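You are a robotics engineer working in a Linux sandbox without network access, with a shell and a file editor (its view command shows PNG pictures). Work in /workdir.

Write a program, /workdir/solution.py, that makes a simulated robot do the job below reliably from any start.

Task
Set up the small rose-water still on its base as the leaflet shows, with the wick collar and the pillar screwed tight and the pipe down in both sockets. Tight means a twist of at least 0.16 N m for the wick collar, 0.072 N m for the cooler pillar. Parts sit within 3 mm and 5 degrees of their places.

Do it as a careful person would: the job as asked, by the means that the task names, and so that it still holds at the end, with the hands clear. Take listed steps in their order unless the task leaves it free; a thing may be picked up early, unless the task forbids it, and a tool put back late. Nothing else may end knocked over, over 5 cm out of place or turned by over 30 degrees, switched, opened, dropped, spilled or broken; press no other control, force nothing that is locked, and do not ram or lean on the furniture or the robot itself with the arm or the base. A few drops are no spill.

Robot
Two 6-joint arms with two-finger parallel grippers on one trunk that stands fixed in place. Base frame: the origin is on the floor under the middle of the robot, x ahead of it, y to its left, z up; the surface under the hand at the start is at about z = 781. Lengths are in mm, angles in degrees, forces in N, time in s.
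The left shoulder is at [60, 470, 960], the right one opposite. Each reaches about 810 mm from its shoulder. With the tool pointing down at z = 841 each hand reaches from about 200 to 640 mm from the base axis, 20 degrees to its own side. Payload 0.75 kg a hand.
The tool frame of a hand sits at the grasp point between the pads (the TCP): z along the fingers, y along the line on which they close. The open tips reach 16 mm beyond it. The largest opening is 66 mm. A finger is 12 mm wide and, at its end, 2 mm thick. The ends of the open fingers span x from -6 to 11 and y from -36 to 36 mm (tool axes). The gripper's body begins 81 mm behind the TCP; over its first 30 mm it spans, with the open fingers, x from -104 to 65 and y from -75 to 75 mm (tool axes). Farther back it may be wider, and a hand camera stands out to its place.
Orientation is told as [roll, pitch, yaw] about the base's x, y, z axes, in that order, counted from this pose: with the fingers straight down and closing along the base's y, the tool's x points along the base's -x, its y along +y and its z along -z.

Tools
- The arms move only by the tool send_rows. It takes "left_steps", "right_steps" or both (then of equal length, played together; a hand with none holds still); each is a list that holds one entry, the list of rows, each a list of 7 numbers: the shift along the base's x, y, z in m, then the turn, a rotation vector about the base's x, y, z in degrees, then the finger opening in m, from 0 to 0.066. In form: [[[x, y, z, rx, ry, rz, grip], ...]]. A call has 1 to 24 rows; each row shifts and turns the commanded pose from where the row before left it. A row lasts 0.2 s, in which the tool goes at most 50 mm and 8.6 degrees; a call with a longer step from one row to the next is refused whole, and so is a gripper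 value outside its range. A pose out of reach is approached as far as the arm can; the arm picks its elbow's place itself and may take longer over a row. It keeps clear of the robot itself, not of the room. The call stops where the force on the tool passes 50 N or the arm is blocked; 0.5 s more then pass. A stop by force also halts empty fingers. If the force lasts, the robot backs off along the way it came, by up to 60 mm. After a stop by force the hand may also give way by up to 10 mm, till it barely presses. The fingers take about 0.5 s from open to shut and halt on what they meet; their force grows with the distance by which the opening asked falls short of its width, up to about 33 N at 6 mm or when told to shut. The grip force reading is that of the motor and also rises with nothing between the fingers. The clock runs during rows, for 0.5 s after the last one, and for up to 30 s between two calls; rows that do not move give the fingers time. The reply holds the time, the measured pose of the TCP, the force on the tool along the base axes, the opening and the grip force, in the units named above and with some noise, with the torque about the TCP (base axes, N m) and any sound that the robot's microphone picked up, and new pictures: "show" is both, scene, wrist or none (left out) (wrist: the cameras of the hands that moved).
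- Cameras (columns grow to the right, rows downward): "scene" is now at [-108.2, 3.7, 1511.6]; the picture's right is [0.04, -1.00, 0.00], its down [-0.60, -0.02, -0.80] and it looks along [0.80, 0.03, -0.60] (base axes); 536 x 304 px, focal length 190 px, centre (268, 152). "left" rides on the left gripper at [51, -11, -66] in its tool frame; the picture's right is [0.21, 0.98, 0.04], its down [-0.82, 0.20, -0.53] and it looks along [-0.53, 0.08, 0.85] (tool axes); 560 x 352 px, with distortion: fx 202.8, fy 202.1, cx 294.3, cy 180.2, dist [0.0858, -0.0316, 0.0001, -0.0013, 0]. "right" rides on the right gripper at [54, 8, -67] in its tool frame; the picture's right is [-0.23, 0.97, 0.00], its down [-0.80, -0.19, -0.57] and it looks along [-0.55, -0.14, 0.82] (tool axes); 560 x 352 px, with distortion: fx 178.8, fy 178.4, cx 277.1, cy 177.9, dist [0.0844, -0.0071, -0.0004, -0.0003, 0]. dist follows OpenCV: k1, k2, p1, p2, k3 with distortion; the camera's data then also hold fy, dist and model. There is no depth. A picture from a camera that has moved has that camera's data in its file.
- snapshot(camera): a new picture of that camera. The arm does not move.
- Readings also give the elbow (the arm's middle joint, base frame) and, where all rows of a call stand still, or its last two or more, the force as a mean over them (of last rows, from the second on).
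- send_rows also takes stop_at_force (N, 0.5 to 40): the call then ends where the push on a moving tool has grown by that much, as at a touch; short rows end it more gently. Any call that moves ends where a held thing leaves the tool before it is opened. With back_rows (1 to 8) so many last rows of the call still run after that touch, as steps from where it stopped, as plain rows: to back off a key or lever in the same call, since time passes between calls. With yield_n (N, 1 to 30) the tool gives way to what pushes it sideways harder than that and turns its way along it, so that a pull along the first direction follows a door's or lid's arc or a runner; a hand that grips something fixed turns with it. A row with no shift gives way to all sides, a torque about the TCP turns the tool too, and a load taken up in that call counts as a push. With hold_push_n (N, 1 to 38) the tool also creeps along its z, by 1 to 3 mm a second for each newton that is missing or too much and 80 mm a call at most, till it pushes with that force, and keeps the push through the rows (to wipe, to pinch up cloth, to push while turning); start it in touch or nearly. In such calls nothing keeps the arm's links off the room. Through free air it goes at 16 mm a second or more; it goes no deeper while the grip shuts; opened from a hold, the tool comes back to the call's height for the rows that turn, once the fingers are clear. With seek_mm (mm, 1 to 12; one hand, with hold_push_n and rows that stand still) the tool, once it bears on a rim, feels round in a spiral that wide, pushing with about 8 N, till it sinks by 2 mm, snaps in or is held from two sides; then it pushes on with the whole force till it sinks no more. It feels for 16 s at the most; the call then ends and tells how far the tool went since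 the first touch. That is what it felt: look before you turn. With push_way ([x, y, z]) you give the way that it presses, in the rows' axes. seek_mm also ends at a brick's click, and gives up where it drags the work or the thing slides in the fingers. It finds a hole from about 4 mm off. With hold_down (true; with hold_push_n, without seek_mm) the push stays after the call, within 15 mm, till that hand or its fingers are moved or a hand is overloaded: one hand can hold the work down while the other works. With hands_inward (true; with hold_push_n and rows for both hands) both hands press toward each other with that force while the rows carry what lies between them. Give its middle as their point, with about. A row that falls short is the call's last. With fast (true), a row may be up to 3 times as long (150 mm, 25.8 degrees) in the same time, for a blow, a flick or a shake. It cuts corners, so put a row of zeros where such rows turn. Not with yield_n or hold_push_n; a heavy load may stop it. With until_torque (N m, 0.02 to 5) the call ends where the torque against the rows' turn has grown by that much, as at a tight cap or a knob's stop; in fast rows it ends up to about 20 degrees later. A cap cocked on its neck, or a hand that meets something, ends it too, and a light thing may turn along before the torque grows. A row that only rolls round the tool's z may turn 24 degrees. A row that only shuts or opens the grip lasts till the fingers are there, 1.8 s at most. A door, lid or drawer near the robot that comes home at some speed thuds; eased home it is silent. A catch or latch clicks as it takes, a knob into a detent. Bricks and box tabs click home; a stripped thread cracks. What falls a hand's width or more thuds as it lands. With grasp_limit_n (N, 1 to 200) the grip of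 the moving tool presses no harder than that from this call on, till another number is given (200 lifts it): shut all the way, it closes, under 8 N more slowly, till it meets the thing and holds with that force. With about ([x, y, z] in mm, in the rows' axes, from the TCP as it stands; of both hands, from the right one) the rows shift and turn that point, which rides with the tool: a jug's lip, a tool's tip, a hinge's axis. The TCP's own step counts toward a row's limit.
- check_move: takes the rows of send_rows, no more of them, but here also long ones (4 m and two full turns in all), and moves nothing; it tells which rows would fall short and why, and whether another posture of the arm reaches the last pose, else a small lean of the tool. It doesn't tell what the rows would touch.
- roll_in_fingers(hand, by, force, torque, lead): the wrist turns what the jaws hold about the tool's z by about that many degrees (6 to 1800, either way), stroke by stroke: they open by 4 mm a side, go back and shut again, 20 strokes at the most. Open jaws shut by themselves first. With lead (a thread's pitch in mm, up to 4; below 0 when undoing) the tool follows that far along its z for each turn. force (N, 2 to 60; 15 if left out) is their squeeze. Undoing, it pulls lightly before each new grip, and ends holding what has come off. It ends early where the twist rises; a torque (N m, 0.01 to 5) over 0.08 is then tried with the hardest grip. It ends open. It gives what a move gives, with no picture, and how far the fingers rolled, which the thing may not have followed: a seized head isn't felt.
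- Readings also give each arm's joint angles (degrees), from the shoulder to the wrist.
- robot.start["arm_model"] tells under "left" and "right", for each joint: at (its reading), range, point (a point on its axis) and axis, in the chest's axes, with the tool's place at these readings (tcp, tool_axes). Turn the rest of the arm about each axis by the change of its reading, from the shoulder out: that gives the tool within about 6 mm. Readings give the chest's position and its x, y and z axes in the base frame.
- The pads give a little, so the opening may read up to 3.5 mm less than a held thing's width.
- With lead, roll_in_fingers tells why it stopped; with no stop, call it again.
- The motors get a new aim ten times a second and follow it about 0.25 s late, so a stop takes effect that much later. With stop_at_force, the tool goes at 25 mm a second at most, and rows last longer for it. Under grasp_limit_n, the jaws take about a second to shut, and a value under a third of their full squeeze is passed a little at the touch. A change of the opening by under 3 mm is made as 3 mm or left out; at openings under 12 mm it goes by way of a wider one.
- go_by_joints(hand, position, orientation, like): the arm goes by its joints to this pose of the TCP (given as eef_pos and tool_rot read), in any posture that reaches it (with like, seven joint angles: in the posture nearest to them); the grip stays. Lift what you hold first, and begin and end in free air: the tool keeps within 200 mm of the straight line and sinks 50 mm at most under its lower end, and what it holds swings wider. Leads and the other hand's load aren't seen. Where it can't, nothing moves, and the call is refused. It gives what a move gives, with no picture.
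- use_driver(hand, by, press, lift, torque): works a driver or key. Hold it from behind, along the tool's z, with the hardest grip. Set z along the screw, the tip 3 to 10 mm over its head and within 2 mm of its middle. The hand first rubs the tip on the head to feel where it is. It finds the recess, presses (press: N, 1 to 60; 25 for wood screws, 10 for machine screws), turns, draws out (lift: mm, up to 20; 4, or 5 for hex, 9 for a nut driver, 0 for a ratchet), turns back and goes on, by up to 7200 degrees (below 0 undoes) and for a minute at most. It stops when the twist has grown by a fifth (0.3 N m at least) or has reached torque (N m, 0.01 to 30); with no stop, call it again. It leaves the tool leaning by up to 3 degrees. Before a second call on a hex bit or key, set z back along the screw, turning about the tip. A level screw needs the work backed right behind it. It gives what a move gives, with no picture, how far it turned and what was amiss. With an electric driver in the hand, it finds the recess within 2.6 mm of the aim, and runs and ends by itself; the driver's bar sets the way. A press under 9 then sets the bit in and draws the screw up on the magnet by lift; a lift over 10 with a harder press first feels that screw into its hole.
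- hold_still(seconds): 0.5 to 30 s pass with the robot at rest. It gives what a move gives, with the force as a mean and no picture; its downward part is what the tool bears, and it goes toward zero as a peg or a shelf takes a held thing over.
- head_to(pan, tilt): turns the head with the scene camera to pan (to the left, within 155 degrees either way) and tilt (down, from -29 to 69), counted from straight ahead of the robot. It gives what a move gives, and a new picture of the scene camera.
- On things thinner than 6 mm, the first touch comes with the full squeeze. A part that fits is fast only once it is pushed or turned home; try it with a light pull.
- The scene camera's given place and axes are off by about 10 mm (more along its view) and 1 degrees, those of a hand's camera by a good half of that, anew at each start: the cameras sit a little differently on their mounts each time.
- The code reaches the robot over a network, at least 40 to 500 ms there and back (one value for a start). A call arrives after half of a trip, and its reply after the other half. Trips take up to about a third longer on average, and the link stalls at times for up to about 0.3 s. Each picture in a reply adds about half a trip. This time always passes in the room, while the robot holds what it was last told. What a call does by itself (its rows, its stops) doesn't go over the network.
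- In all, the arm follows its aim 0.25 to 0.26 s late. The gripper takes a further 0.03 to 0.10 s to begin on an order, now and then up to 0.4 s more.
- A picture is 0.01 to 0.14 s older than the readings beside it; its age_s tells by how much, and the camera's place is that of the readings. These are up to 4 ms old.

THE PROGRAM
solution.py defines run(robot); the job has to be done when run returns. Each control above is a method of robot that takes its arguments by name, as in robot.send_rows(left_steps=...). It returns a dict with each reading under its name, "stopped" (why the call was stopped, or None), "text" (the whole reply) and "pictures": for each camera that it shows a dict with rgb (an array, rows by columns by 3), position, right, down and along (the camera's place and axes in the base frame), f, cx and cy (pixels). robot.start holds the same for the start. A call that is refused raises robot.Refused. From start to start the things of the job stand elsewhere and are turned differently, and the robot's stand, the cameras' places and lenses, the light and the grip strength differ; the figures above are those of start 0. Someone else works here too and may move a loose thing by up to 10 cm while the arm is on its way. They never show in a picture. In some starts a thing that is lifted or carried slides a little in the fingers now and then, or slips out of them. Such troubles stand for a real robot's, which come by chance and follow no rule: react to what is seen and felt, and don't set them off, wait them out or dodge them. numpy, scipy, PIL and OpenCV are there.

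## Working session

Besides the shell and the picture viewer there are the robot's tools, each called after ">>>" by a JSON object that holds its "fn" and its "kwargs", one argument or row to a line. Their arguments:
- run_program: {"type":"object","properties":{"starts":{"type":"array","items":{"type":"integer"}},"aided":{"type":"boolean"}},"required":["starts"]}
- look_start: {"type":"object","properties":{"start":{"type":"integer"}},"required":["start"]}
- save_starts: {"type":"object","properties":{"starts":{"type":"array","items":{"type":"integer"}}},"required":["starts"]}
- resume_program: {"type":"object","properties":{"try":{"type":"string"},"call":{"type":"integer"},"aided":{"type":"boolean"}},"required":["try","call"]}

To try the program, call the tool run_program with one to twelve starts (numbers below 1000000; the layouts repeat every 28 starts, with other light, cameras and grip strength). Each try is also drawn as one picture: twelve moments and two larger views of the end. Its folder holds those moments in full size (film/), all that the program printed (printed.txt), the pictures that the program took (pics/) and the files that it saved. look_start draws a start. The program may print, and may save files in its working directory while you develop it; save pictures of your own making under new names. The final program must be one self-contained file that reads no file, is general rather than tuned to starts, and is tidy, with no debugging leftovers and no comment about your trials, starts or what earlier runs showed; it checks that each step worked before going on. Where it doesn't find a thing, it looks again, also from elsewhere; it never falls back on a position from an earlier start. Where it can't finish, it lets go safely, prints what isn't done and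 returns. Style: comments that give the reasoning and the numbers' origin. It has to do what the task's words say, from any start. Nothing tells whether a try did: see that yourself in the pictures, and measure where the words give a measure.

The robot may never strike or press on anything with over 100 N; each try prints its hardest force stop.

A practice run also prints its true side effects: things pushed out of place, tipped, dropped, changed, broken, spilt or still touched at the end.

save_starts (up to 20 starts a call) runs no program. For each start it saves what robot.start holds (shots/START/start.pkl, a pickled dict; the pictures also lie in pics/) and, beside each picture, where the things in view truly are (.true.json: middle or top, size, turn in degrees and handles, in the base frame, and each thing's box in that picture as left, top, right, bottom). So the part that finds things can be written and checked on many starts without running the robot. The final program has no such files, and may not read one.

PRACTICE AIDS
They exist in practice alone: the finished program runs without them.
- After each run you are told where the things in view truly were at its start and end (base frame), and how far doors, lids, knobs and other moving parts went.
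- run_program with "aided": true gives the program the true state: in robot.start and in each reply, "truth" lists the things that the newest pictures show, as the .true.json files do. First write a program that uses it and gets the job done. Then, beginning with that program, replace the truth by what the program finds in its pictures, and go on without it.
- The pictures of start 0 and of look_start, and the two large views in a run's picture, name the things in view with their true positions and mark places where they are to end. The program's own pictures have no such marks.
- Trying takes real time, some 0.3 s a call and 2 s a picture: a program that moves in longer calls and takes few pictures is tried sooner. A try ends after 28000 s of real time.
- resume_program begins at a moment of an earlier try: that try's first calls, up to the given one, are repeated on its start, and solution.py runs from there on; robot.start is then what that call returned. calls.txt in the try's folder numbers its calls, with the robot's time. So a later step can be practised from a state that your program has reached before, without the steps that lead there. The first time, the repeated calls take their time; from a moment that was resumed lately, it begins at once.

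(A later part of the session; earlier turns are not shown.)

```bash
cd /workdir && cat src/g_room.py src/h_plan.py
```

```text
# ======================================================================================
# Room for the arms
# ======================================================================================

def ball_row(first, last, count):
    return np.linspace(first, last, count)


# The hand as balls (x, y, z, radius) in its tool frame: the fingers' rail, the small camera, the large
# one with its mount, and the wrist motor; then one finger by its edges and its core, with y counted from its pad.
HAND_BALLS = np.vstack([ball_row((x, -62, -90, 20), (x, 62, -90, 20), 6) for x in (-20, 10)]
                       + [ball_row((52, 0, -80, 21), (35, 0, -105, 25), 2),
                          ball_row((-90, 0, -119, 37), (-50, 0, -125, 30), 2),
                          ball_row((0, 0, -125, 42), (0, 0, -200, 45), 3)])
FINGER_BALLS = np.vstack([ball_row((2.5 + 2.5 * side, 1, 15, 1), (2 + 24 * side, y, -56, 5), 11)
                          for side in (-1, 1) for y in (10, 27)] + [ball_row((2.5, 6, -5, 3), (2, 18.5, -56, 10), 8)])
JOINT_LIMITS = np.array([[-70, -60, 21, -162, 15, -162], [110, 66.5, 165, 162, 120, 162]])    # plans leave room to correct


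def within_limits(q):
    return ((q > JOINT_LIMITS[0]) & (q < JOINT_LIMITS[1])).all(-1)


def tool_balls(gap):
    return np.vstack([HAND_BALLS] + [(FINGER_BALLS + [0, gap / 2, 0, 0]) * [1, side, 1, 1] for side in (-1, 1)])


def arm_balls(arm, q, balls):
    """Centres and radii of the forearm's balls and of these balls that ride on the tool."""
    elbow, wrist, _ = forward(arm.hand, q + arm.errors[:6])
    forearm = np.stack(np.linspace(elbow, wrist, 7), -2)
    return (np.concatenate([forearm, transform(true_tool(arm.hand, arm.errors, q), balls[:, :3])], -2),
            np.r_[np.full(7, 42.0), balls[:, 3]])


def ball_gap(first, second):
    """The least distance between two sets of balls; either may come in batches."""
    a, b = first[0].astype(np.float32), second[0].astype(np.float32)
    gaps = -2 * a @ np.swapaxes(b, -1, -2)
    gaps += (a * a).sum(-1)[..., None] + 1
    gaps += (b * b).sum(-1)[..., None, :]
    return (np.sqrt(gaps, out=gaps) - (first[1][:, None] + second[1]).astype(np.float32)).min((-1, -2))


def load_balls(thing, tool):
    points = transform(inverse(tool), thing.at(thing.shape.skin))
    points = points[np.unique(np.rint(points / 14), axis=0, return_index=True)[1]]
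    return np.c_[points, np.full(len(points), 3.0)]


def hand_and_load(arm):
    return np.vstack([tool_balls(arm.gap)] + ([load_balls(arm.load, arm.tool)] if arm.load else []))


def inward(arm, tool):
    return unit((shoulder(arm.hand) - tool[:3, 3]) * [1, 1, 0])


def outside(hull, points):
    return (points[..., :2] @ hull.equations[:, :2].T + hull.equations[:, 2]).max(-1)


PARKED = np.array([0.0, -22, 100, 0, 85, 0])
CLUTTER_SIZE = 22.0       # how far a foreign thing is taken to reach beyond the landmarks on it


class Room:
    """What an arm has to keep clear of: the table with its boards, the things, the clutter, the other arm."""

    def __init__(self, scene, arm, taken=None, other_at=None):
        self.arm, self.load, self.table, self.slabs = arm, taken or arm.load, scene.table, scene.slabs()
        self.carried = [thing for thing in scene.others(None) if thing.goes_with(arm)]
        skins = [thing.at(thing.shape.skin) for thing in scene.others(None)
                 if thing not in self.carried and not thing.goes_with(taken)]
        centres, radii = arm_balls(arm.other, arm.other.q if other_at is None else other_at, tool_balls(arm.other.gap))
        self.other = centres[radii > 10], radii[radii > 10]
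        self.trees = [(cKDTree(np.vstack(skins), balanced_tree=False, compact_nodes=False), 0.0),
                      (cKDTree(scene.clutter), CLUTTER_SIZE), (cKDTree(centres[radii <= 10]), 3.0)]
        self.fence = ConvexHull(np.vstack([scene.corners(), scene.corners() * [0, 1]]))       # round the kit and the robot

    def distance(self, points, enough):
        return np.min([points[..., 2] - self.table] + [slab.distance(points) for slab in self.slabs]
                      + [tree.query(points, distance_upper_bound=enough + size)[0] - size for tree, size in self.trees], 0)

    def clearance(self, q, balls, enough=25.0):
        centres, radii = arm_balls(self.arm, q, balls)
        gaps = [(self.distance(centres[..., group, :], radii[group].max() + enough) - radii[group]).min(-1)
                for group in (radii <= 10, radii > 10)]
        # Beside and behind the kit stand baskets and bowls, some 80 mm high, that are too plain to give landmarks.
        # The hand's body keeps away from there, but as that is a guess, it never quite bars a pose.
        body = centres[..., radii > 10, :]
        guess = (np.maximum(65 - outside(self.fence, body), body[..., 2] - self.table - 80) - radii[radii > 10]).min(-1)
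        gaps += [np.maximum(guess, 3 + guess / 50), ball_gap((centres, radii), self.other)]
        return np.minimum(np.min(gaps, 0), enough)

    def route(self, goal):
        """Stations of a free way to a posture: straight if possible, else drawn back or lifted at either end.
        With them comes the share of the wanted margin that the way keeps."""
        arm = self.arm
        balls = np.vstack([tool_balls(max(arm.gap, arm.opening))] + [load_balls(thing, arm.tool) for thing in self.carried])
        ends = np.array([arm.wanted, goal])
        tools = true_tool(arm.hand, arm.errors, ends)
        # The margin is small at the ends, so that a hand can leave a tight spot. It grows to 25 mm on the way,
        # where the arm is fast and strays most.
        least = np.clip(self.clearance(ends, balls) - 1, [-np.inf, 0], 4)

        def retreats(q, tool):
            ways = np.array([UP, inward(arm, tool), -tool[:3, 2]])
            shifts = [(50, 0, 0), (10, 0, 70), (40, 60, 0), (110, 20, 0), (40, 0, 130), (80, 140, 0), (170, 70, 0),
                      (250, 100, 0)] @ ways
            return [q, *filter(within_limits, arm.joints_for(moved(tool, shifts))), np.r_[q[0], PARKED[1:]]]

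        def spare(a, b):
            way = np.linspace(a, b, int(np.abs((b - a) * [1, 1, 1, .4, .4, .3]).max() / 0.4) + 2)
            away = [norm(difference(true_tool(arm.hand, arm.errors, way), tool) * [1, 1, 1, 2, 2, 2]) for tool in tools]
            margin = np.minimum((least[:, None] + 0.2 * np.array(away)).min(0), 25)
            some = (margin < 18) | (np.arange(len(way)) % 4 == 0)
            gaps = self.clearance(way[some], balls) - margin[some]
            return 1 + (gaps / (1.5 + 0.8 * np.maximum(margin[some], 0))).min(initial=0)

        outs, ins = ([(q, spare(end, q)) for q in retreats(end, tool)] for end, tool in zip(ends, tools))
        ways = sorted(((np.array([arm.wanted, a, b, goal]), min(x, y)) for a, x in outs for b, y in ins),
                      key=lambda way: np.abs(np.diff(way[0], axis=0)).max(1).sum())
        best, most = None, 0.0
        for way, room in ways:
            if room > most + 0.04 and (room := min(room, spare(way[1], way[2]))) > most + 0.04:
                best, most = way[1:], room
        if most < 0.8: dbg("   route", round(most, 2), least.round(1))  # dbg
        if best is None:
            raise Failure(f"the {arm.hand} arm has no free way")
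        return best, most
# ======================================================================================
# Planning holds
# ======================================================================================

BEARINGS = np.arange(0.0, 360.0, 10.0)
SLACK = 14.0        # how much wider than a part the fingers open round it
HANDOVER = 14.0     # what passing a part to the other hand costs, in the units of strain()
RELAY = 28.0        # and what it costs to stand it on the table for the other hand
MASSES = {"pot": 0.6, "ring": 0.55, "drum": 0.45, "head": 0.4}      # in kg, by how the shoulder sags; the rest is light
BETWEEN = np.array([395.0, 0.0])      # a spot that both hands reach with ease


class Grip:
    """A round section of a part that the pads can take: its width, the height down to which the fingertips
    may go, and how far they pass its axis. The frame's z is the section's axis."""

    def __init__(self, width, low, beyond, frame=np.eye(4), aside=0.0, tilts=(0, 70), cost=0.0):
        self.width, self.low, self.beyond, self.frame, self.aside, self.cost = width, low, beyond, frame, aside, cost
        self.tilts = np.outer([1, -1], np.arange(tilts[0], tilts[1] + 1, 5.0)).ravel()

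    def tools(self, scale):
        """The tool's poses in the part's frame, for each tilt all the bearings."""
        bearing, tilt = (x.ravel() for x in np.meshgrid(BEARINGS, self.tilts))
        lean = np.radians(np.abs(tilt))
        height = scale * self.low + np.maximum(self.beyond * np.cos(lean) + 3.5 * np.sin(lean), 5)    # tips are 7 wide
        return (pose(scale * self.frame[:3, 3], self.frame[:3, :3] @ about(2, bearing))
                @ pose(np.multiply.outer(height, UP) + [0, scale * self.aside, 0], about(1, -tilt) @ TOOL_DOWN)
                @ pose(self.beyond * UP - np.where(tilt[:, None] == 0, PAD * UP, PAD)))


UPSIDE_DOWN = pose(rot=about(0, 180))
GRIPS = {
    "base": [Grip(3.5, BASE_TOP + 2.5, 5, pose([*BURNER_WELL, 0]), side * 52.5, (0, 55)) for side in (-1, 1)],   # its brass rim
    "burner": [Grip(50, 10.5, 9, tilts=(0, 90)), Grip(50, -15, 9, UPSIDE_DOWN, tilts=(55, 90)),
               Grip(28.6, 28, 8, cost=3)],       # its neck, or later the collar on it
    "collar": [Grip(28.6, 2.5, 8), Grip(28.6, -11, 8, UPSIDE_DOWN)],
    "ring": [Grip(4, low, 10, frame, side * 46.8, (0, 60), cost)
             for side in (-1, 1) for low, frame, cost in ((51, np.eye(4), 0), (57, np.eye(4), 3), (-15, UPSIDE_DOWN, 0))],
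    "pot": [Grip(56, 69.5, 10, tilts=(0, 80))],
    "basket": [Grip(11.2, 47, 8), Grip(41.4, -20, 8, UPSIDE_DOWN, tilts=(50, 90), cost=3)],
    "head": [Grip(21.4, 65.5, 10), Grip(45.4, -8.5, 6, UPSIDE_DOWN, cost=5)],
    "pillar": [Grip(16.6, 100, 12, tilts=(0, 90)), Grip(16.6, 60, 12, tilts=(50, 90)),
               Grip(16.6, 70, 4, tilts=(50, 120), cost=8)],
    "bottle": [Grip(40, 24, 11, tilts=(0, 90)), Grip(21, 61, 9, cost=4), Grip(40, -20, 11, UPSIDE_DOWN)],
    "funnel": [Grip(41.4, 28, 9, tilts=(0, 90)), Grip(11.8, -14, 8, UPSIDE_DOWN, tilts=(0, 80)),
               Grip(41.4, -39, 6, UPSIDE_DOWN, tilts=(20, 115), cost=5)]
              + [Grip(1.5, 30, 8, aside=side * 20.2, cost=12) for side in (-1, 1)],       # its wall
    "drum": [Grip(21.4, 73, 9), Grip(56, 40, 12, tilts=(0, 90), cost=2)],
    "pipe": [Grip(17.4, along - 5, beyond, pose([0, 0, PIPE_HEIGHT], about(1, 90)), tilts=(40, 140), cost=cost)
             for along, beyond, cost in ((3, 10, 0), (-17, 10, 5), (17, 10, 4), (-10, 5, 12), (10, 5, 12))],
}


def strain(q):
    """How awkward a posture is: a stretched elbow, a straight or twisted wrist and joints near their ends count."""
    over = np.maximum(np.stack([52 - q[..., 2], 35 - q[..., 4], q[..., 4] - 105, q[..., 1] - 55,
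                                (np.abs(q[..., 3]) - 25) / 4, (np.abs(q[..., 5]) - 60) / 8], -1), 0)
    return np.where(within_limits(q), (over ** 2).sum(-1) / 60, np.inf)


def burden(q, load):
    """What the moment on the shoulder costs. With the masses of the arm itself, it lifts 1.34 kg m but not 1.37."""
    elbow, wrist, tool = forward("right", q * [0, 1, 1, 1, 1, 1])
    levers = (np.stack([elbow, wrist, tool[..., :3, 3]], -2) - shoulder("right"))[..., 0] / 1000
    return (np.maximum(levers @ [0.87, 0.83, 0.44 + MASSES.get(load and load.name, 0.1)] - 1.25, 0) / 0.02) ** 2


def stand_off(tool, distance=55.0, rise=0.5):
    """The tool drawn back and up, along the faces of its pads."""
    return tool @ pose(distance * unit(rise * tool[..., 2, :3] * [1, 0, 1] - UP))


def swung(hold, angles, pitch=0.0):
    """The tool's poses in a part's frame as it screws about the part's axis."""
    return pose(np.multiply.outer(angles, UP) * pitch / 360, about(2, angles)) @ hold


def tool_costs(room, tools, widths, lift=0.0, rise=0.5):
    """The cost of each pose of a tool that has to open there, draw back, and go straight up by `lift`."""
    q = room.arm.joints_for(np.stack([tools, moved(tools, lift * UP), stand_off(tools, 25, rise), stand_off(tools, rise=rise)]))
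    costs = strain(q[:2]).mean(0) + burden(q[0], room.load)
    # A thing may turn out to lie a little otherwise, so each joint should have some degrees to spare.
    spare = np.minimum(q - JOINT_LIMITS[0], JOINT_LIMITS[1] - q).min(0) / [5, 4, 12, 5, 5, 6]
    costs += np.where(spare > 0, 20 * np.maximum(1 - spare, 0) ** 2, np.inf).sum(1)
    # The camera sees what is under a thing only from the lower side of a leaning hand.
    costs += 8 * np.maximum(tools[:, 2, 0], 0)
    for width in np.unique(widths):
        some = np.nonzero(np.isfinite(costs) & (widths == width))[0]
        if len(some):
            balls = tool_balls(min(width + SLACK, FULL_OPENING))
            body, tips = (room.clearance(q[:, some], part, 15).min(0)
                          for part in (balls[balls[:, 2] < -10], balls[balls[:, 2] >= -10]))
            # Where the hand comes within its own error of something, it may brush that: a last resort.
            brush = np.maximum(np.maximum(3 - body, 1.5 - 3 * tips), 0)
            costs[some] += (15 - body) ** 2 / 12 + np.maximum(5 - tips, 0) + np.where(brush < 4, 20 * brush, np.inf)
    return costs


class Holds:
    """All ways to hold one thing, as flat arrays: the tool's pose in its frame, the width, a cost.
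    If a hand has the thing already, that hold comes first."""

    def __init__(self, thing, holder=None):
        self.thing = thing
        kinds = [(grip.tools(thing.scale), grip.width * thing.scale, grip.cost) for grip in GRIPS[thing.name]]
        if holder:
            kinds.insert(0, (swung(holder.hold, BEARINGS), holder.gap, 0.0))
        skin, costs = cKDTree(thing.scale * thing.shape.skin), []
        for tools, width, cost in kinds:
            # The thing may touch the hand nowhere but at the pads, and the open fingers keep off what juts out of it.
            near, wide = ((skin.query(transform(tools, balls[:, :3]), distance_upper_bound=50)[0] - balls[:, 3]).min(1)
                          for balls in (tool_balls(width + 6), tool_balls(width + SLACK)))
            jutting = wide.reshape(-1, len(BEARINGS)).max(1).repeat(len(BEARINGS)) - wide > 2.5
            costs.append(np.where(near < 0, np.inf, cost + 10 * jutting + 2 * (1 - tools[:, 2, 2] ** 2)))
        if holder:
            costs[0][:] = 0
        self.tools, self.cost = np.vstack([kind[0] for kind in kinds]), np.concatenate(costs)
        self.widths = np.concatenate([np.full(len(tools), width) for tools, width, _ in kinds])

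    def costs_at(self, room, frame, lift, any_bearing=False):
        costs = tool_costs(room, frame @ self.tools, self.widths, lift)
        return np.repeat(costs.reshape(-1, len(BEARINGS)).min(1), len(BEARINGS)) if any_bearing else costs

    def hand_balls(self, index):
        """The hand at these holds, with its fingers both shut and open."""
        widths, kind = np.unique(self.widths[index], return_inverse=True)
        balls = np.array([np.vstack([tool_balls(width), tool_balls(width + SLACK)[len(HAND_BALLS):]]) for width in widths])
        return transform(self.tools[index], balls[kind, :, :3]), balls[0, :, 3]

    def chain(self, take, put):
        """The cheapest sequence of (arm, hold) from taking the thing to putting it, with up to two handovers.
        `take` and `put` give each arm's cost for each hold."""
        best, lowest = [], np.inf
        for count in (1, 2, 3):
            for arm in take:
                arms = [arm, arm.other, arm][:count]
                costs = np.tile(self.cost, (count, 1))
                costs[0] += take[arm]
                costs[-1] += put[arms[-1]] + (count - 1) * HANDOVER
                if costs.min(1).sum() >= lowest or any(arm.load not in (None, self.thing) for arm in arms):
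                    continue
                odds = np.exp((costs.min(1, keepdims=True) - costs) / 8)
                tries = np.array([RANDOM.choice(len(row), 150000, p=row / row.sum()) for row in odds])
                apart = angle_between(self.tools[tries[1:], :3, 2], self.tools[tries[:-1], :3, 2])
                totals = np.take_along_axis(costs, tries, 1).sum(0) + np.maximum(120 - apart, 0).sum(0) / 4
                for some in np.split(np.argsort(totals + RANDOM.uniform(0, 4, len(totals)))[:20000], 100):
                    if totals[some].mean() + 5 > lowest:
                        break
                    for first, second in zip(tries[:, some], tries[1:, some]):
                        gap = ball_gap(self.hand_balls(first), self.hand_balls(second))
                        totals[some] += np.where(gap > 4, np.maximum(12 - gap, 0), np.inf)
                    if totals[some].min() < lowest:
                        best, lowest = list(zip(arms, tries[:, some[totals[some].argmin()]])), totals[some].min()
        return best, lowest


def meeting_place(scene, thing, hands, lean):
    """A frame in the air for a thing, leaning by `lean` at the most, that suits all (arm, hold, width) of `hands`.
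    It is low and well over the table, in case of a slip."""
    count = 20000
    spots = RANDOM.uniform([scene.front, -160, scene.table + 60], [scene.front + 220, 160, scene.table + 350], (count, 3))
    tilts = np.degrees(np.arccos(RANDOM.uniform(np.cos(np.radians(lean)), 1, count)))
    rots = about(2, RANDOM.uniform(0, 360, count)) @ about(1, tilts) @ about(2, RANDOM.uniform(0, 360, count))
    frames = pose(spots, rots) @ pose(-thing.scale * thing.shape.middle)
    costs = (spots[:, 2] - scene.table) / 50 + tilts / 60 + np.maximum(scene.front + 70 - spots[:, 0], 0) / 20
    some = np.argsort(costs + sum(strain(arm.joints_for(frames @ tool)) for arm, tool, _ in hands))[:800]
    frames, costs = frames[some], costs[some]
    for arm, tool, width in hands:
        room = Room(scene, arm, thing, PARKED)
        costs += tool_costs(room, frames @ tool, width, rise=0)
        alive = np.isfinite(costs)
        if not alive.any():
            raise Failure(f"the hands can meet nowhere with the {thing.name}")
        balls = np.vstack([tool_balls(width), load_balls(thing, thing.frame @ tool)])
        costs[alive] += 40 - room.clearance(arm.joints_for(frames[alive] @ tool), balls, 40)
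    dbg("  meet", costs.min().round(1), spots[some][costs.argmin()].round(), tilts[some][costs.argmin()].round())
    return frames[costs.argmin()], costs.min()


def allowed_lean(thing):
    """Vessels with something in them stay about upright."""
    return 35 if thing.name in ("burner", "pot", "basket") and thing.frame[2, 2] > 0.75 else 180


def plan_passage(scene, arms, thing, put):
    """The list of (arm, hold, width) by which a thing gets into a hold for which put(holds, room) gives a low cost."""
    holder = next((arm for arm in arms if arm.load is thing), None)
    holds = Holds(thing, holder)
    rooms = {arm: Room(scene, arm, thing, PARKED) for arm in arms}
    if holder:
        take = {arm: np.full(len(holds.cost), np.inf) for arm in arms}
        take[holder][0] = 0
    else:
        take = {arm: holds.costs_at(rooms[arm], thing.frame, 40) for arm in arms}
    put = {arm: put(holds, rooms[arm]) for arm in arms}
    best, lowest = None, np.inf
    for attempt in range(10):
        links, cost = holds.chain(take, put)
        hands = [(arm, holds.tools[index], holds.widths[index]) for arm, index in links]
        with suppress(Failure):
            cost += sum(meeting_place(scene, thing, pair, allowed_lean(thing))[1] for pair in zip(hands, hands[1:]))
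            if cost < lowest:
                best, lowest = hands, cost
        if len(links) < 2 or lowest < 45 + 20 * attempt:
            break
        # The next attempt is steered toward other tilts.
        for _, index in links:
            holds.cost += 3 * (norm(holds.tools[:, 2, :3] - holds.tools[index, 2, :3]) < 0.25)
    if best is None:
        raise NoPlan(f"no hand can bring the {thing.name} to its place")
    dbg(thing.name, round(lowest, 1), [(a.hand, round(w), round(angle_between(t[:3, 2], -UP))) for a, t, w in best])
    return best


def best_stroke(costs):
    """For each row of holds the run of bearings that gives the longest clockwise stroke for its strain.
    Returns, by the hold that a stroke starts at, its price and its length."""
    rows, spans = costs.reshape(-1, len(BEARINGS)), np.arange(2, 25)
    worst = np.maximum.accumulate([np.roll(rows, k, 1).ravel() for k in range(spans[-1] + 1)])
    prices = worst[spans] + 150 / spans[:, None]
    return prices.min(0), BEARINGS[spans[prices.argmin(0)]]


def plan_strokes(scene, arms, thing, rise):
    """The arm, the hold at which its strokes begin, the width there, and the length of a stroke."""
    holds, plans = Holds(thing), []
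    for arm in arms:
        room = Room(scene, arm, thing, None if arm.other.load else PARKED)
        costs = np.maximum(*(tool_costs(room, thing.frame @ pose(-sunk * UP) @ holds.tools, holds.widths, rise=rise)
                             for sunk in (0, max(scene.misfit(thing.name)[1], 0))))
        # In the air the part can be turned to the hand, which then only has to roll.
        prices, spans = best_stroke(costs + holds.cost * (1 if rise else 20))
        index = prices.argmin()
        plans.append((prices[index], arm, holds.tools[index], holds.widths[index], spans[index]))
    price, *plan = min(plans, key=lambda plan: plan[0])
    dbg("  strokes", round(price, 1), plan[0].hand, angle_between(plan[1][:3, 2], -UP).round(), plan[1][2, 3].round(), plan[3])
    if not np.isfinite(price):
        raise Failure(f"no hand has room to turn the {thing.name}")
    return plan


def hold_like(arm, width, tilt, leeway=40):
    """Costs for plan_passage() that ask for this arm (or any), a section of about this width, and about this tilt."""
    return lambda holds, room: np.where((arm in (None, room.arm)) & (np.abs(holds.widths - width) < 12),
                                        (angle_between(holds.tools[:, :3, 2], -UP) - tilt) ** 2 / leeway, np.inf)


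def direct_cost(scene, arm, thing, put):
    """What it costs one arm to take a thing with a hold that also serves put()."""
    holds, room = Holds(thing), Room(scene, arm, thing, PARKED)
    return (holds.cost + holds.costs_at(room, thing.frame, 40) + put(holds, room)).min()


def hold_for(frame, lift):
    """Costs for plan_passage() that ask for a hold with which the thing can be let down into this frame."""
    return lambda holds, room: holds.costs_at(room, frame, lift, holds.thing.shape.round)


def resting_places(scene, thing):
    """Frames in which a thing can rest clear of the others, and their costs. Upright and between the arms is best.
    The last resort is to put it down as it is, and let it tip over."""
    count = 25000
    stances = np.array([thing.frame[:3, :3]] + [np.eye(3)] * 4 * (thing.name not in HOLE_DEPTHS) + lying_turns(thing.shape))
    kind = RANDOM.integers(len(stances), size=count)
    edges = thing.scale * (thing.shape.edge - thing.shape.middle) @ np.swapaxes(stances, 1, 2)
    radii, heights = norm(edges[..., :2]).max(1)[kind], -edges[..., 2].min(1)[kind]
    spots = RANDOM.normal(BETWEEN, np.outer(RANDOM.uniform(1, 2.2, count), [60, 120]))
    low, high = (scene.ground(spots, side * (radii + 5)) for side in (-1, 1))
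    skins = np.vstack([other.at(other.shape.skin) for other in scene.others(thing) if not other.root.carrier])
    taken = np.vstack([scene.clutter, skins[skins[:, 2] > scene.ground(skins[:, :2], 1)[:, 2] + 3]])
    free = ((low[:, 2] == high[:, 2]) & (cKDTree(taken[:, :2]).query(spots)[0] > radii + 12)
            & (outside(ConvexHull(scene.corners()), spots) < -radii))       # only there the table is known to be
    costs = 200 * (kind == 0) + 40 * (stances[kind, 2, 2] < 0.99) + norm(spots - BETWEEN) / 5
    frames = pose(high + np.outer(heights, UP), about(2, RANDOM.uniform(0, 360, count)) @ stances[kind])
    return frames[free][:4000] @ pose(-thing.scale * thing.shape.middle), costs[free][:4000]


def vantage(scene, arm, tool, mouth):
    """A pose near that of `tool` from which the camera sees the mouth of a seat past the fingers and their load."""
    shifts = RANDOM.uniform([-100, -100, 0], [100, 100, 70], (200, 3)) * np.linspace(0, 1, 200)[:, None] ** 0.5
    tools, load = moved(tool, shifts), arm.load
    rim = transform(mouth, about(2, BEARINGS[::3]) @ [25, 0, 0])
    # Fingers and load keep their places in the picture, so the last picture tells what they would hide.
    points = transform(arm.view.tool @ inverse(tools), rim).reshape(-1, 3)
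    triangles = transform(arm.view.tool @ load.local, load.scale * load.shape.triangles)
    seen = (arm.view.sees(points) & ~hidden(arm.view.eye, points, triangles)).reshape(len(tools), -1).mean(1)
    q = arm.joints_for(tools)
    costs = strain(q) + burden(q, load) + norm(shifts) / 10 - 40 * seen
    alive = np.isfinite(costs)
    if alive.any():
        costs[alive] -= 4 * Room(scene, arm).clearance(q[alive], hand_and_load(arm))
    dbg("   vantage", shifts[costs.argmin()].round(), seen[0].round(1), seen[costs.argmin()].round(1))
    return tools[costs.argmin()]


def lookout(scene, arm, points, axis, eyes):
    """A posture from which the camera has a near and clear view of some points, from another side than these eyes."""
    count, middle = 25000, points.mean(0)
    # Heights show best from the side; the rim of a seat hides least from above.
    bearings, slopes, rolls, distances, squints = RANDOM.uniform([0, 25, 0, 110, -15], [360, 95, 360, 330, 30], (count, 5)).T
    cameras = (pose(middle, about(2, bearings) @ about(1, 180 + slopes) @ about(2, rolls))
               @ pose(-np.outer(distances, UP), about(0, -squints)))
    q, ways = arm.joints_for(cameras @ inverse(arm.view.frame) @ arm.view.tool), cameras[:, :3, 3] - middle
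    seen = arm.view.sees(transform(arm.view.frame @ inverse(cameras), points))
    apart = np.min([angle_between(ways, eye - middle) for eye in eyes], 0)
    # A long thing that is seen end on shows as little as one that is far away.
    remoteness = norm(points.std(0)) / norm(unit(points - cameras[:, None, :3, 3]).std(1))
    costs = (remoteness / 12 + np.maximum(70 - apart, 0) / 2.5 + np.abs(angle_between(ways, axis) - 62) / 4
             - 80 * seen.mean(1) + strain(q) / 4)
    room, order = Room(scene, arm), np.argsort(costs)[:np.isfinite(costs).sum()]
    batches = (batch[room.clearance(q[batch], tool_balls(arm.opening), 40) > 35] for batch in np.array_split(order, 12))
    some = list(islice(chain.from_iterable(batches), 250))
    if not some:
        raise Failure(f"the {arm.hand} hand has no place to look from")
    triangles = np.vstack([other.at(other.shape.triangles) for other in scene.others(None) if other.carrier]
                          + [np.zeros((0, 3, 3))])
    other_arm = arm_balls(arm.other, arm.other.q, tool_balls(arm.other.gap))

    def screened(eye):
        lines = np.linspace(eye, points, 40, axis=1), np.zeros(40)
        return np.mean(hidden(eye, points, triangles) | (ball_gap(lines, other_arm) < 4))

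    return q[min(some, key=lambda k: costs[k] + 60 * screened(cameras[k, :3, 3]))]


def far_reach(base, frames):
    """By how much the stud and the burner's well lie too far from the shoulders on their sides, with the base in these
    frames. At 700 mm a hand can turn the pillar by 80 degrees a stroke, at 760 mm hardly at all."""
    stud, well = (transform(frames, base.scale * np.array([[*spot, 0]]))[..., 0, :2] for spot in (STUD, BURNER_WELL))
    near_stud, near_well = (shoulder(hand)[:2] for hand in HANDS[::1 if base.frame[1, 0] > 0 else -1])
    return np.maximum(norm(stud - near_stud) - 700, norm(well - near_well) - 670)


def nearer_place(scene):
    """A frame for the base that is easier to reach. It stays well within the 50 mm and 30 degrees that are allowed."""
    base, count = scene.things["base"], 1500
    shifts = about(2, RANDOM.uniform(0, 360, count))[..., 0] * np.linspace(0, 1, count)[:, None] ** 0.5 * 32
    yaws = RANDOM.uniform(-14, 14, count) * (np.arange(count) > 0)
    frames = moved(base.frame, shifts) @ pose(rot=about(2, yaws))
    rim = np.clip(about(2, np.arange(0, 360, 3)) @ [200, 0, 0], [*-BASE_HALF, 10], [*BASE_HALF, 10])
    rims = transform(frames, base.scale * rim)
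    skins = cKDTree(np.vstack([scene.clutter] + [other.at(other.shape.skin[::5]) for other in scene.others(base)]))
    gaps = np.min([skins.query(rims, distance_upper_bound=40)[0] - 25] + [board.distance(rims) for board in scene.boards], 0)
    costs = np.maximum(far_reach(base, frames), 0) + norm(shifts) / 8 + np.abs(yaws) / 3
    return frames[np.where(gaps.min(1) >= min(gaps[0].min(), 6), costs, np.inf).argmin()]
```

```bash
cd /workdir && cat src/i_handling.py
```

```text
# ======================================================================================
# Handling the parts
# ======================================================================================

SHIFTED = 16.0       # by so many mm or degrees a load may move in the fingers before the plan for it is void


class Handler:
    def __init__(self, rig, scene):
        self.rig, self.scene, self.arms = rig, scene, list(rig.arms.values())
        self.doubted = set()       # things that have been missed once

    def travel(self, arm, goal):
        """Go by a free way to a pose of the tool, or to a posture."""
        q = arm.joints_for(goal).clip(*JOINT_RANGE) if goal.ndim == 2 else goal
        if np.abs(q - arm.wanted).max() > 0.1:
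            stations, room = Room(self.scene, arm).route(q)
            path = arm.sweep(stations, (0.7 if arm.load else 0.9) * max(room, 0.3))
            arm.trim *= 0.3
            arm.follow(path, PAD / 2 if goal.ndim == 2 else None, rest=1)
            if arm.adrift:
                arm.anchor(arm.aim)

    def park(self, arm):
        """Take an arm out of the other's way. A load is swung aside about the shoulder, so that it keeps its tilt."""
        if not arm.load:
            self.travel(arm, PARKED)
        elif arm.q[0] > 15:
            q = arm.joints_for(moved(arm.tool, np.linspace(0, 240, 13)[:, None] * (UP + 0.5 * inward(arm, arm.tool))))
            q[:, 0] = 10
            self.travel(arm, q[np.argmax(within_limits(q) * Room(self.scene, arm).clearance(q, hand_and_load(arm), 35))])

    def check(self, thing, view):
        """See a thing where this hand's camera has it, and make sure that it is still there."""
        before = thing.frame
        held = any(thing.goes_with(arm) for arm in self.arms)
        lean = 2.5 if held or before[2, 2] < 0.99 else 0.2
        yaw = 0 if thing.shape.round else 1.5
        spread = np.array([2, 2, 1.5, lean, lean, yaw])
        share, length = match(thing, [view], spread, spread * [5, 5, 3, 4, 4, 3], self.scene.others(thing),
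                              axes=before[:3, :3])
        dbg("   check", thing.name, round(share, 2), round(length), difference(thing.frame, before).round(1))
        if share < (0.6 if held else 0.9) * SURE:
            thing.frame = before
            if length > 60:
                raise Failure(f"the {thing.name} is not where it was")

    def check_others(self, thing, views):
        """A neighbour that has been moved may now be in the way. One that is just hard to see raises only one alarm."""
        for other in set(self.scene.others(thing)) - self.doubted:
            if norm(other.middle - thing.middle) < 250 and not self.scene.covered(other) and self.scene.gone(other, views):
                self.doubted.add(other)
                raise Failure(f"the {other.name} seems to have moved")

    def check_load(self, arm, view):
        """See how the load sits in the fingers. It can slide along the pads, and pivot between them."""
        thing, before = arm.load, arm.load.local
        for reach in ([5, 1, 6, 3, 12, 3], [10, 2, 15, 8, 50, 8]):
            share, length = match(thing, [view], [1.0, 0.4, 1.0, 1, 2.5, 1], reach, self.scene.others(thing), arm.pinch,
                                  arm.tool[:3, :3])
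            dbg("   inhand", thing.name, round(share, 2), round(length), difference(thing.local, before).round(1))
            if share > SURE:
                break
            thing.local = before
        arm.unsure |= share <= SURE or norm(difference(thing.local, before)) > 4

    def reach(self, arm, thing, hold, width, rise):
        """Put the open fingers round a thing."""
        arm.opening = min(width + SLACK + 6, FULL_OPENING)
        self.travel(arm, stand_off(thing.frame @ hold, rise=rise))
        view = self.rig.snapshot(arm.hand)
        if rise and self.scene.turn_over(thing, [view]):
            raise Failure(f"the {thing.name} lies the other way round")
        # What rides on the other hand's load is seen with that as one piece.
        piece = thing.root if thing.goes_with(arm.other) else thing
        if piece is not thing.root:
            self.check(thing.root, view)
        self.check(piece, view)
        if rise:
            self.check_others(thing, [view])
        arm.opening = min(width + SLACK, FULL_OPENING)
        arm.glide(stand_off(thing.frame @ hold, 28, rise))
        self.check(piece, self.rig.snapshot(arm.hand))
        for distance in (16, 8, 3, 0, 0, 0):
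            arm.glide(stand_off(thing.frame @ hold, distance, rise), 4)
            miss = norm(difference(arm.tool, thing.frame @ hold)[:3])
            if arm.reading("contact_force")[2] > 12 and arm.tool[2, 3] > (thing.frame @ hold)[2, 3] + 1:
                # A fingertip has come down on something. That will do if the thing is between the pads.
                dbg("FAIL touch", miss)
                arm.glide(moved(arm.tool, UP), focus=None)
                if miss > 8:
                    raise Failure(f"something is in the way at the {thing.name}")
                break
            if miss < 1.5:
                break
        dbg("   approach", difference(arm.tool, thing.frame @ hold).round(1), arm.reading("contact_force"))

    def shut(self, arm, thing, width, squeeze=200):
        arm.grip(0, grasp_limit_n=float(min(squeeze, 200)))
        dbg("   grip", arm.gap, round(width, 1), arm.reading("grip_force"))
        if not 0.6 * width - 1 < arm.gap < width + 4:
            raise Failure(f"the fingers have missed the {thing.name}")

    def grasp(self, arm, thing, hold, width, rise=0.5):
        self.reach(arm, thing, hold, width, rise)
        self.shut(arm, thing, width)
        thing.ride_on(arm)
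        thing.local[1, 3] -= (thing.local @ hold)[1, 3]       # the pads centre it
        arm.load, arm.load_width, arm.unsure = thing, arm.gap, False

    def lift(self, arm, height):
        """If the shoulder stalls under the load, that is first drawn nearer, on the side where there is room."""
        start = arm.tool
        for _ in range(4):
            arm.glide(moved(start, height * UP), 5, focus=None)
            if burden(arm.q, arm.load):
                self.rig.play({arm: [arm.aim]}, rest=10)       # near its limit it rises by only a degree a second
            if arm.tool[2, 3] > start[2, 3] + height / 3 or arm.load.name not in MASSES:
                return
            dbg("FAIL stall")
            tools = moved(start, 4 * UP + 35 * about(2, [0, -25, 25, -45, 45]) @ inward(arm, start))
            room = Room(self.scene, arm).clearance(arm.joints_for(moved(tools, 11 * UP)), hand_and_load(arm), 8)
            arm.glide(start, focus=None)
            start = tools[room.argmax()]
            arm.glide(start, 3, focus=None)
        raise Failure(f"the {arm.load.name} does not come up")

    def release(self, arm, rise=0.5):
        if arm.load:
            arm.glide(arm.tool, focus=None)        # a strained arm would spring as it lets go
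            if arm.load.carrier is arm:
                arm.load.ride_on(None)
        arm.load = None
        arm.grip(max(arm.opening, arm.gap + SLACK * (arm.opening == 0)))
        arm.glide(stand_off(arm.tool, rise=rise), 6, focus=None)

    def fetch(self, thing, put):
        """Get the thing into a hand, in a hold for which put(holds, room) gives a low cost."""
        hands = plan_passage(self.scene, self.arms, thing, put)
        arm, hold, width = hands[0]
        self.park(arm.other)
        if not arm.load:
            self.grasp(arm, thing, hold, width)
            self.lift(arm, 40 + SEATS[thing.name].depth / 2 * (self.scene.misfit(thing.name)[0] < 10))
            self.check_load(arm, self.rig.snapshot(arm.hand))
        for (giver, planned, _), (arm, hold, width) in zip(hands, hands[1:]):
            if norm(difference(giver.hold, planned)) > SHIFTED:
                return self.fetch(thing, put)
            frame, _ = meeting_place(self.scene, thing, [(giver, giver.hold, giver.gap), (arm, hold, width)],
                                     allowed_lean(thing))
            self.carry(giver, frame)
            self.grasp(arm, thing, hold, width, rise=0)
            self.release(giver, rise=0)
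            self.park(giver)
            self.check_load(arm, self.rig.snapshot(arm.hand))
        return arm

    def carry(self, arm, frame):
        hold = arm.hold
        self.travel(arm, frame @ hold)
        self.check_load(arm, self.rig.snapshot(arm.hand))
        if arm.unsure and not arm.other.load:
            self.sight_load(arm, [])
        if norm(difference(arm.hold, hold)) > SHIFTED:
            raise Failure(f"the {arm.load.name} has shifted in the fingers")

    def sight_seat(self, arm):
        """One picture shows both the load and its seat, so the arm's own errors drop out."""
        view = self.rig.snapshot(arm.hand)
        self.check_load(arm, view)
        self.check(self.scene.things[SEATS[arm.load.name].parent].root, view)
        for bearer in self.scene.bearers(arm.load):
            if bearer is not bearer.root:
                before = bearer.frame  # dbg
                fit(bearer, [view], [1, 1, 0.3, 0, 0, 0, 0], self.scene.others(bearer))
                dbg("   bearer", bearer.name, difference(bearer.frame, before).round(1))

    def add_view(self, arm, views, stack):
        """Pictures are lined up by the stack of parts that they all show, so the arm's own errors drop out."""
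        latest, before = self.rig.snapshot(arm.hand), stack.frame
        self.check(stack, latest)
        for view in views:
            view.frame = stack.frame @ inverse(before) @ view.frame
        views.append(copy(latest))

    def side_view(self, arm, views, points):
        """A hand sees little of its own load and of what lies under it, so the other hand looks."""
        self.travel(arm.other, lookout(self.scene, arm.other, points, UP, [view.eye for view in views or [arm.view]]))
        self.add_view(arm.other, views, self.scene.things["base"])

    def sight_load(self, arm, views):
        """Add to these views till they show, from three sides or more, how a load lies in the fingers. Tells if they do."""
        thing, before, pinch = arm.load, arm.load.frame, arm.load.scale * arm.pinch
        share = length = 0
        while len(views) < 5 and merit(share, length) < 200:
            self.side_view(arm, views, thing.at(RANDOM.choice(thing.shape.skin, 24)))
            if len(views) > 2:
                thing.frame = before
                share, length = match_load(arm, views, self.scene.others(thing))
                dbg("   sight", thing.name, round(share, 2), round(length), difference(thing.frame @ pose(pinch), before @ pose(pinch)).round(1))
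                if share < SURE:
                    thing.frame = before
        self.park(arm.other)
        # The two arms disagree by up to 3 mm about where a point is. Only what is beyond that has slid in the fingers.
        shift = np.clip((before - thing.frame)[:3] @ [*pinch, 1], -3, 3)
        for seen in (thing, self.scene.things["base"], *views):
            seen.frame = moved(seen.frame, shift)
        arm.unsure = False
        truth(self, arm)  # dbg
        return share >= SURE

    def spot(self, arm):
        """Measure the gap between a load and its seat with the other hand's camera."""
        scene, thing, hold, tips, views = self.scene, arm.load, arm.hold, SEATS[arm.load.name].tips, []
        for _ in range(2):
            self.side_view(arm, views, thing.at((tips[:, None] + about(2, BEARINGS[::4]) @ [9, 0, -8]).reshape(-1, 3)))
        if not self.sight_load(arm, views) or norm(difference(arm.hold, hold)) > 1.5 * SHIFTED:
            raise Failure(f"the {thing.name} has shifted in the fingers")
        for view in views:
            view.focus = thing.at(tips - 8 * UP)
        for piece in (thing, *scene.bearers(thing)):
            b = piece.frame  # dbg
            fit(piece, views, [1, 1, 1, 0, 0, 0, 0], scene.others(piece), tolerance=2)
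            dbg("   near", piece.name, np.round(fit(piece, views, [0] * 7, scene.others(piece)), 2), difference(piece.frame, b).round(1))
        dbg("   spot", [round(norm(v.eye - thing.middle)) for v in views], "off", difference(inverse(scene.seat(thing.name)) @ thing.frame @ pose(thing.scale * thing.shape.middle), pose(thing.scale * thing.shape.middle)).round(1))

    def legs_are_in(self, arm):
        """The pipe would fall if it were let go with a leg on or beside its socket, 14 mm or more from home."""
        pipe = arm.load
        return self.sight_load(arm, []) and norm(transform(pipe.frame - self.scene.seat("pipe"), SEATS["pipe"].tips)).max() < 11

    def pivoted(self, arm):
        """A load that is caught far from the pads turns between them at 3 N, which is not felt. Returns the angle."""
        thing, before = arm.load, arm.load.local
        fit(thing, [self.rig.snapshot(arm.hand)], [0.2, 0.1, 0.2, 0.3, 4, 0, 0], self.scene.others(thing), arm.pinch,
            arm.tool[:3, :3], tolerance=5)
        angle = norm(difference(thing.local, before)[3:])
        dbg("   pivot", difference(thing.local, before).round(1))
        if angle < 1.2:       # within the fit's own scatter
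            thing.local, angle = before, 0.0
        return angle

    def lower(self, arm, seat, depth, axis, floor=0.5):
        """Line the load up just above the mouth of its seat and let it down, as far as `floor` at the most.
        Returns how high it stays. seat() gives the seat's frame, which may be in the other hand and give way."""
        thing, lead, aside = arm.load, self.scene.scale * SEATS[arm.load.name].lead, np.zeros(3)

        def go_to(height):
            arm.glide(moved(seat(), aside + height * axis) @ arm.hold, 2.5, focus=thing.local[:3] @ [*lead, 1])

        def off():
            """How the load lies beside the seat's axis, and how high along it."""
            shift = (thing.frame - seat())[:3] @ [*lead, 1] - aside
            return shift - shift @ axis * axis, shift @ axis

        for height in (8, 5, 3.5, 2.5, 2, 2, 1.5, 1.5):
            go_to(min(depth + height, off()[1]))
            dbg("   above", height, np.round([norm(off()[0]), off()[1] - depth], 1), angle_between(thing.frame[:3, 2], seat()[:3, 2]).round(1), arm.reading("contact_force"))
            if off()[1] < depth + 3.5 and norm(off()[0]) < 0.7:
                break
        truth(self, arm)  # dbg
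        # The trim adds up what each step falls short, so a hindered load is pressed by some 4 N more each time.
        trim, stalls, turned = arm.trim, 0, 0.0
        for _ in range(60):
            before = off()[1]
            stride = 2.5 if before > depth - 8 else 6 if thing.shape.round else 4
            go_to(before - (1.5 if stalls else np.clip(before / 3, 2, stride)))
            angle = 0.0 if thing.shape.round else self.pivoted(arm)
            beside, height = off()
            turned, entered = turned + angle, height < depth - 4
            stalls, pressed = stalls + 1 if before - height < 0.5 else 0, arm.reading("contact_force")[2] > 9
            # It is levering the hand aside, or itself out of the fingers.
            jammed = (pressed and norm(beside) > 3 or turned > (9 if entered else 3.5)) and height > 4.5
            dbg("   down", np.round([norm(beside), height], 1), arm.reading("contact_force"))
            if angle and entered and not jammed:
                aside, stalls = aside + beside, 0       # by now the load itself tells best where its seat is
            if before < floor + 2 or height < floor or stalls > (1 if pressed else 5) or jammed:
                break
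        arm.trim = trim
        return np.inf if jammed else height

    def insert(self, arm, bearing):
        """Put the load into its seat, turned by `bearing`; a screwed part goes as far as the start of its thread."""
        scene, thing, seat = self.scene, arm.load, SEATS[arm.load.name]
        depth = scene.scale * (seat.depth - seat.thread)

        def above(height, aside=(0, 0)):
            return scene.seat(thing.name) @ pose([*aside, scene.scale * seat.thread + height], about(2, bearing))

        mouth = above(depth) @ pose(scene.scale * seat.lead)
        self.travel(arm, vantage(scene, arm, above(depth + 45) @ arm.hold, mouth))
        self.sight_seat(arm)
        self.travel(arm, above(depth + 35) @ arm.hold)
        for attempt, aside in enumerate(((0, 0), (0, 0), (1.2, 0), (-0.6, 1), (-0.6, -1))):
            for _ in range(3):
                goal = above(depth + 14) @ arm.hold
                arm.glide(goal, 7)
                self.sight_seat(arm)
                if norm(difference(above(depth + 14) @ arm.hold, goal)) < 4:
                    break
            if (attempt or arm.unsure or thing.name in SNUG) and not arm.other.load:
                self.spot(arm)
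            height = self.lower(arm, partial(above, 0, aside), depth, above(0)[:3, 2], -7 if seat.thread else 0.5)
            # A thread has to be felt. The drum's weight locks its eye on the pin wherever it is let go, so it is
            # left hanging only to be gripped anew. Any other part that is well in slides the rest of the way.
            if height < (max(4.5, depth - 8) if thing.name != "drum" else 3 if attempt < 2 else depth / 2):
                if thing.name != "pipe" or self.legs_are_in(arm):
                    return
        raise Failure(f"the {thing.name} does not go into its seat")

    def verify(self, arm, thing):
        """See from two sides, or from more if in doubt, that a part stands in its seat. Returns its height over that."""
        scene, seat, views = self.scene, SEATS[thing.name], []
        parent, home = scene.things[seat.parent], pose(np.clip(scene.misfit(thing.name)[1], 0, seat.thread) * UP)
        yaw = 0 if thing.shape.round else 2
        spread = [0.5, 0.5, 2, 1, 1, 0] if seat.thread else [1, 1, 1.5, 1.5, 1.5, yaw]
        thing.ride_on(None)
        while len(views) < 4:
            thing.frame = scene.seat(thing.name) @ home
            if views:
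                points = thing.at(RANDOM.choice(thing.shape.skin, 16))
                self.travel(arm, lookout(scene, arm, points, thing.frame[:3, 2], [view.eye for view in views]))
            self.add_view(arm, views, parent.root)
            thing.frame = scene.seat(thing.name) @ home
            if len(views) > 1:
                share, length = match(thing, views, spread, [4, 4, 10, 8, 8, 3 * yaw], scene.others(thing), seat.lead,
                                      thing.frame[:3, :3])
                if thing.name == "basket":
                    share, _ = fit(Thing("basket knob", thing.frame, thing.scale), views, [1, 1, 1, 0, 0, 0, 0],
                                   scene.others(thing))
                beside, above, angle = scene.misfit(thing.name)
                dbg("   verify", thing.name, round(share, 2), round(length), np.round(scene.misfit(thing.name), 1))
                truth(self, None, thing)  # dbg
                # The task allows 3 mm and 5 degrees. A part that is caught on the rim of its seat is off by more.
                if share > PRESENT[thing.name] and length > 60 and beside < 3.5 and -4 < above < 3 + seat.thread and angle < 5.5:
                    if seat.thread:
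                        thing.frame = scene.seat(thing.name) @ pose(np.clip(above, 0, seat.thread) * UP)
                    thing.ride_on(parent)
                    self.check_others(thing, views)
                    return above
        raise Failure(f"the {thing.name} does not sit right")

    def place(self, thing):
        """Bring a part to its seat from wherever it is. Returns the hand, which still holds it."""
        seat, lift = self.scene.seat(thing.name), self.scene.scale * SEATS[thing.name].depth + 45
        bearings = np.arange(0.0, 360, 5) if thing.shape.round else np.zeros(1)
        if (thing.name not in HOLE_DEPTHS and not thing.carrier and norm(thing.middle[:2] - BETWEEN) > 150
                and min(direct_cost(self.scene, arm, thing, hold_for(seat, lift)) for arm in self.arms) > RELAY):
            self.relay(thing)
        for _ in range(4):       # if the part has turned in the fingers, it may have to change hands again
            arm = self.fetch(thing, hold_for(seat, lift))
            costs = tool_costs(Room(self.scene, arm), seat @ pose(rot=about(2, bearings)) @ arm.hold, arm.gap, lift)
            if not np.isfinite(costs).any():
                continue
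            if thing.name == "pipe":
                hold, views = arm.hold, []
                self.travel(arm, moved(seat, lift * UP) @ hold)
                if not self.sight_load(arm, views):
                    raise Failure("it is not clear how the pipe lies in the fingers")
                self.scene.turn_pipe("pipe tip", views)       # only now both legs show in full
                if norm(difference(arm.hold, hold)) > SHIFTED:
                    continue
            self.insert(arm, bearings[costs.argmin()])
            return arm
        raise Failure(f"the {thing.name} cannot be brought over its seat")

    def twist(self, arm, thing, angle, shift=(0, 0, 0)):
        """Turn the hand clockwise about a part, following its thread down, and shift it on the way.
        Returns the torque against the turn at its end."""
        frame = thing.frame
        start = inverse(frame) @ true_tool(arm.hand, arm.errors, arm.wanted)
        shares = np.linspace(0, 1, int(angle / 8) + 2)[1:]
        arm.trace(moved(frame @ swung(start, -angle * shares, SEATS[thing.name].pitch), np.outer(shares, shift)))
        lever = (arm.tool[:3, 3] - frame[:3, 3]) / 1000
        return (arm.reading("ft_torque") + np.cross(lever, arm.reading("contact_force"))) @ frame[:3, 2]

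    def swing_back(self, arm, thing, hold, width, first, last):
        """Open the fingers and bring them round a part from one angle to another."""
        arm.grip(width + SLACK)
        arm.trace(thing.frame @ swung(hold, np.linspace(first, last, int(abs(last - first) / 8) + 2)))
        if thing.root.name == "base":       # it slides easily
            fit(thing.root, [self.rig.snapshot(arm.hand)], [2, 2, 0, 0, 0, 1.5, 0], self.scene.others(thing.root))
        goal = thing.frame @ swung(hold, last)
        for _ in range(4):
            arm.glide(goal)
            if norm(difference(arm.tool, goal)[:3]) < 1.5:
                break

    def relay(self, thing):
        """Stand a part where both hands reach it, if there is such a spot."""
        if resting_places(self.scene, thing)[1].min(initial=np.inf) < 40:
            self.set_down(thing)

    def set_down(self, thing):
        """Put a part on a free spot, if possible upright and where both hands reach it."""
        frames, costs = resting_places(self.scene, thing)
        if not len(frames):
            raise Failure(f"there is no free spot for the {thing.name}")

        def costs_for(arm):
            return costs + tool_costs(Room(self.scene, arm, None, PARKED), frames @ arm.hold, arm.gap, 45)

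        put = hold_for(frames[costs.argmin()], 45)
        arm = thing.carrier if thing.carrier in self.arms else self.fetch(thing, put)
        if not arm.other.load and costs_for(arm).min() > costs.min() + 50:
            with suppress(NoPlan):
                arm = self.fetch(thing, put)
        costs = costs_for(arm)
        if not np.isfinite(costs).any():
            raise Failure(f"there is no room to set the {thing.name} down")
        self.park(arm.other)
        self.carry(arm, moved(frames[costs.argmin()], 45 * UP))
        self.lower(arm, lambda: frames[costs.argmin()], 10, UP)
        self.release(arm)
```

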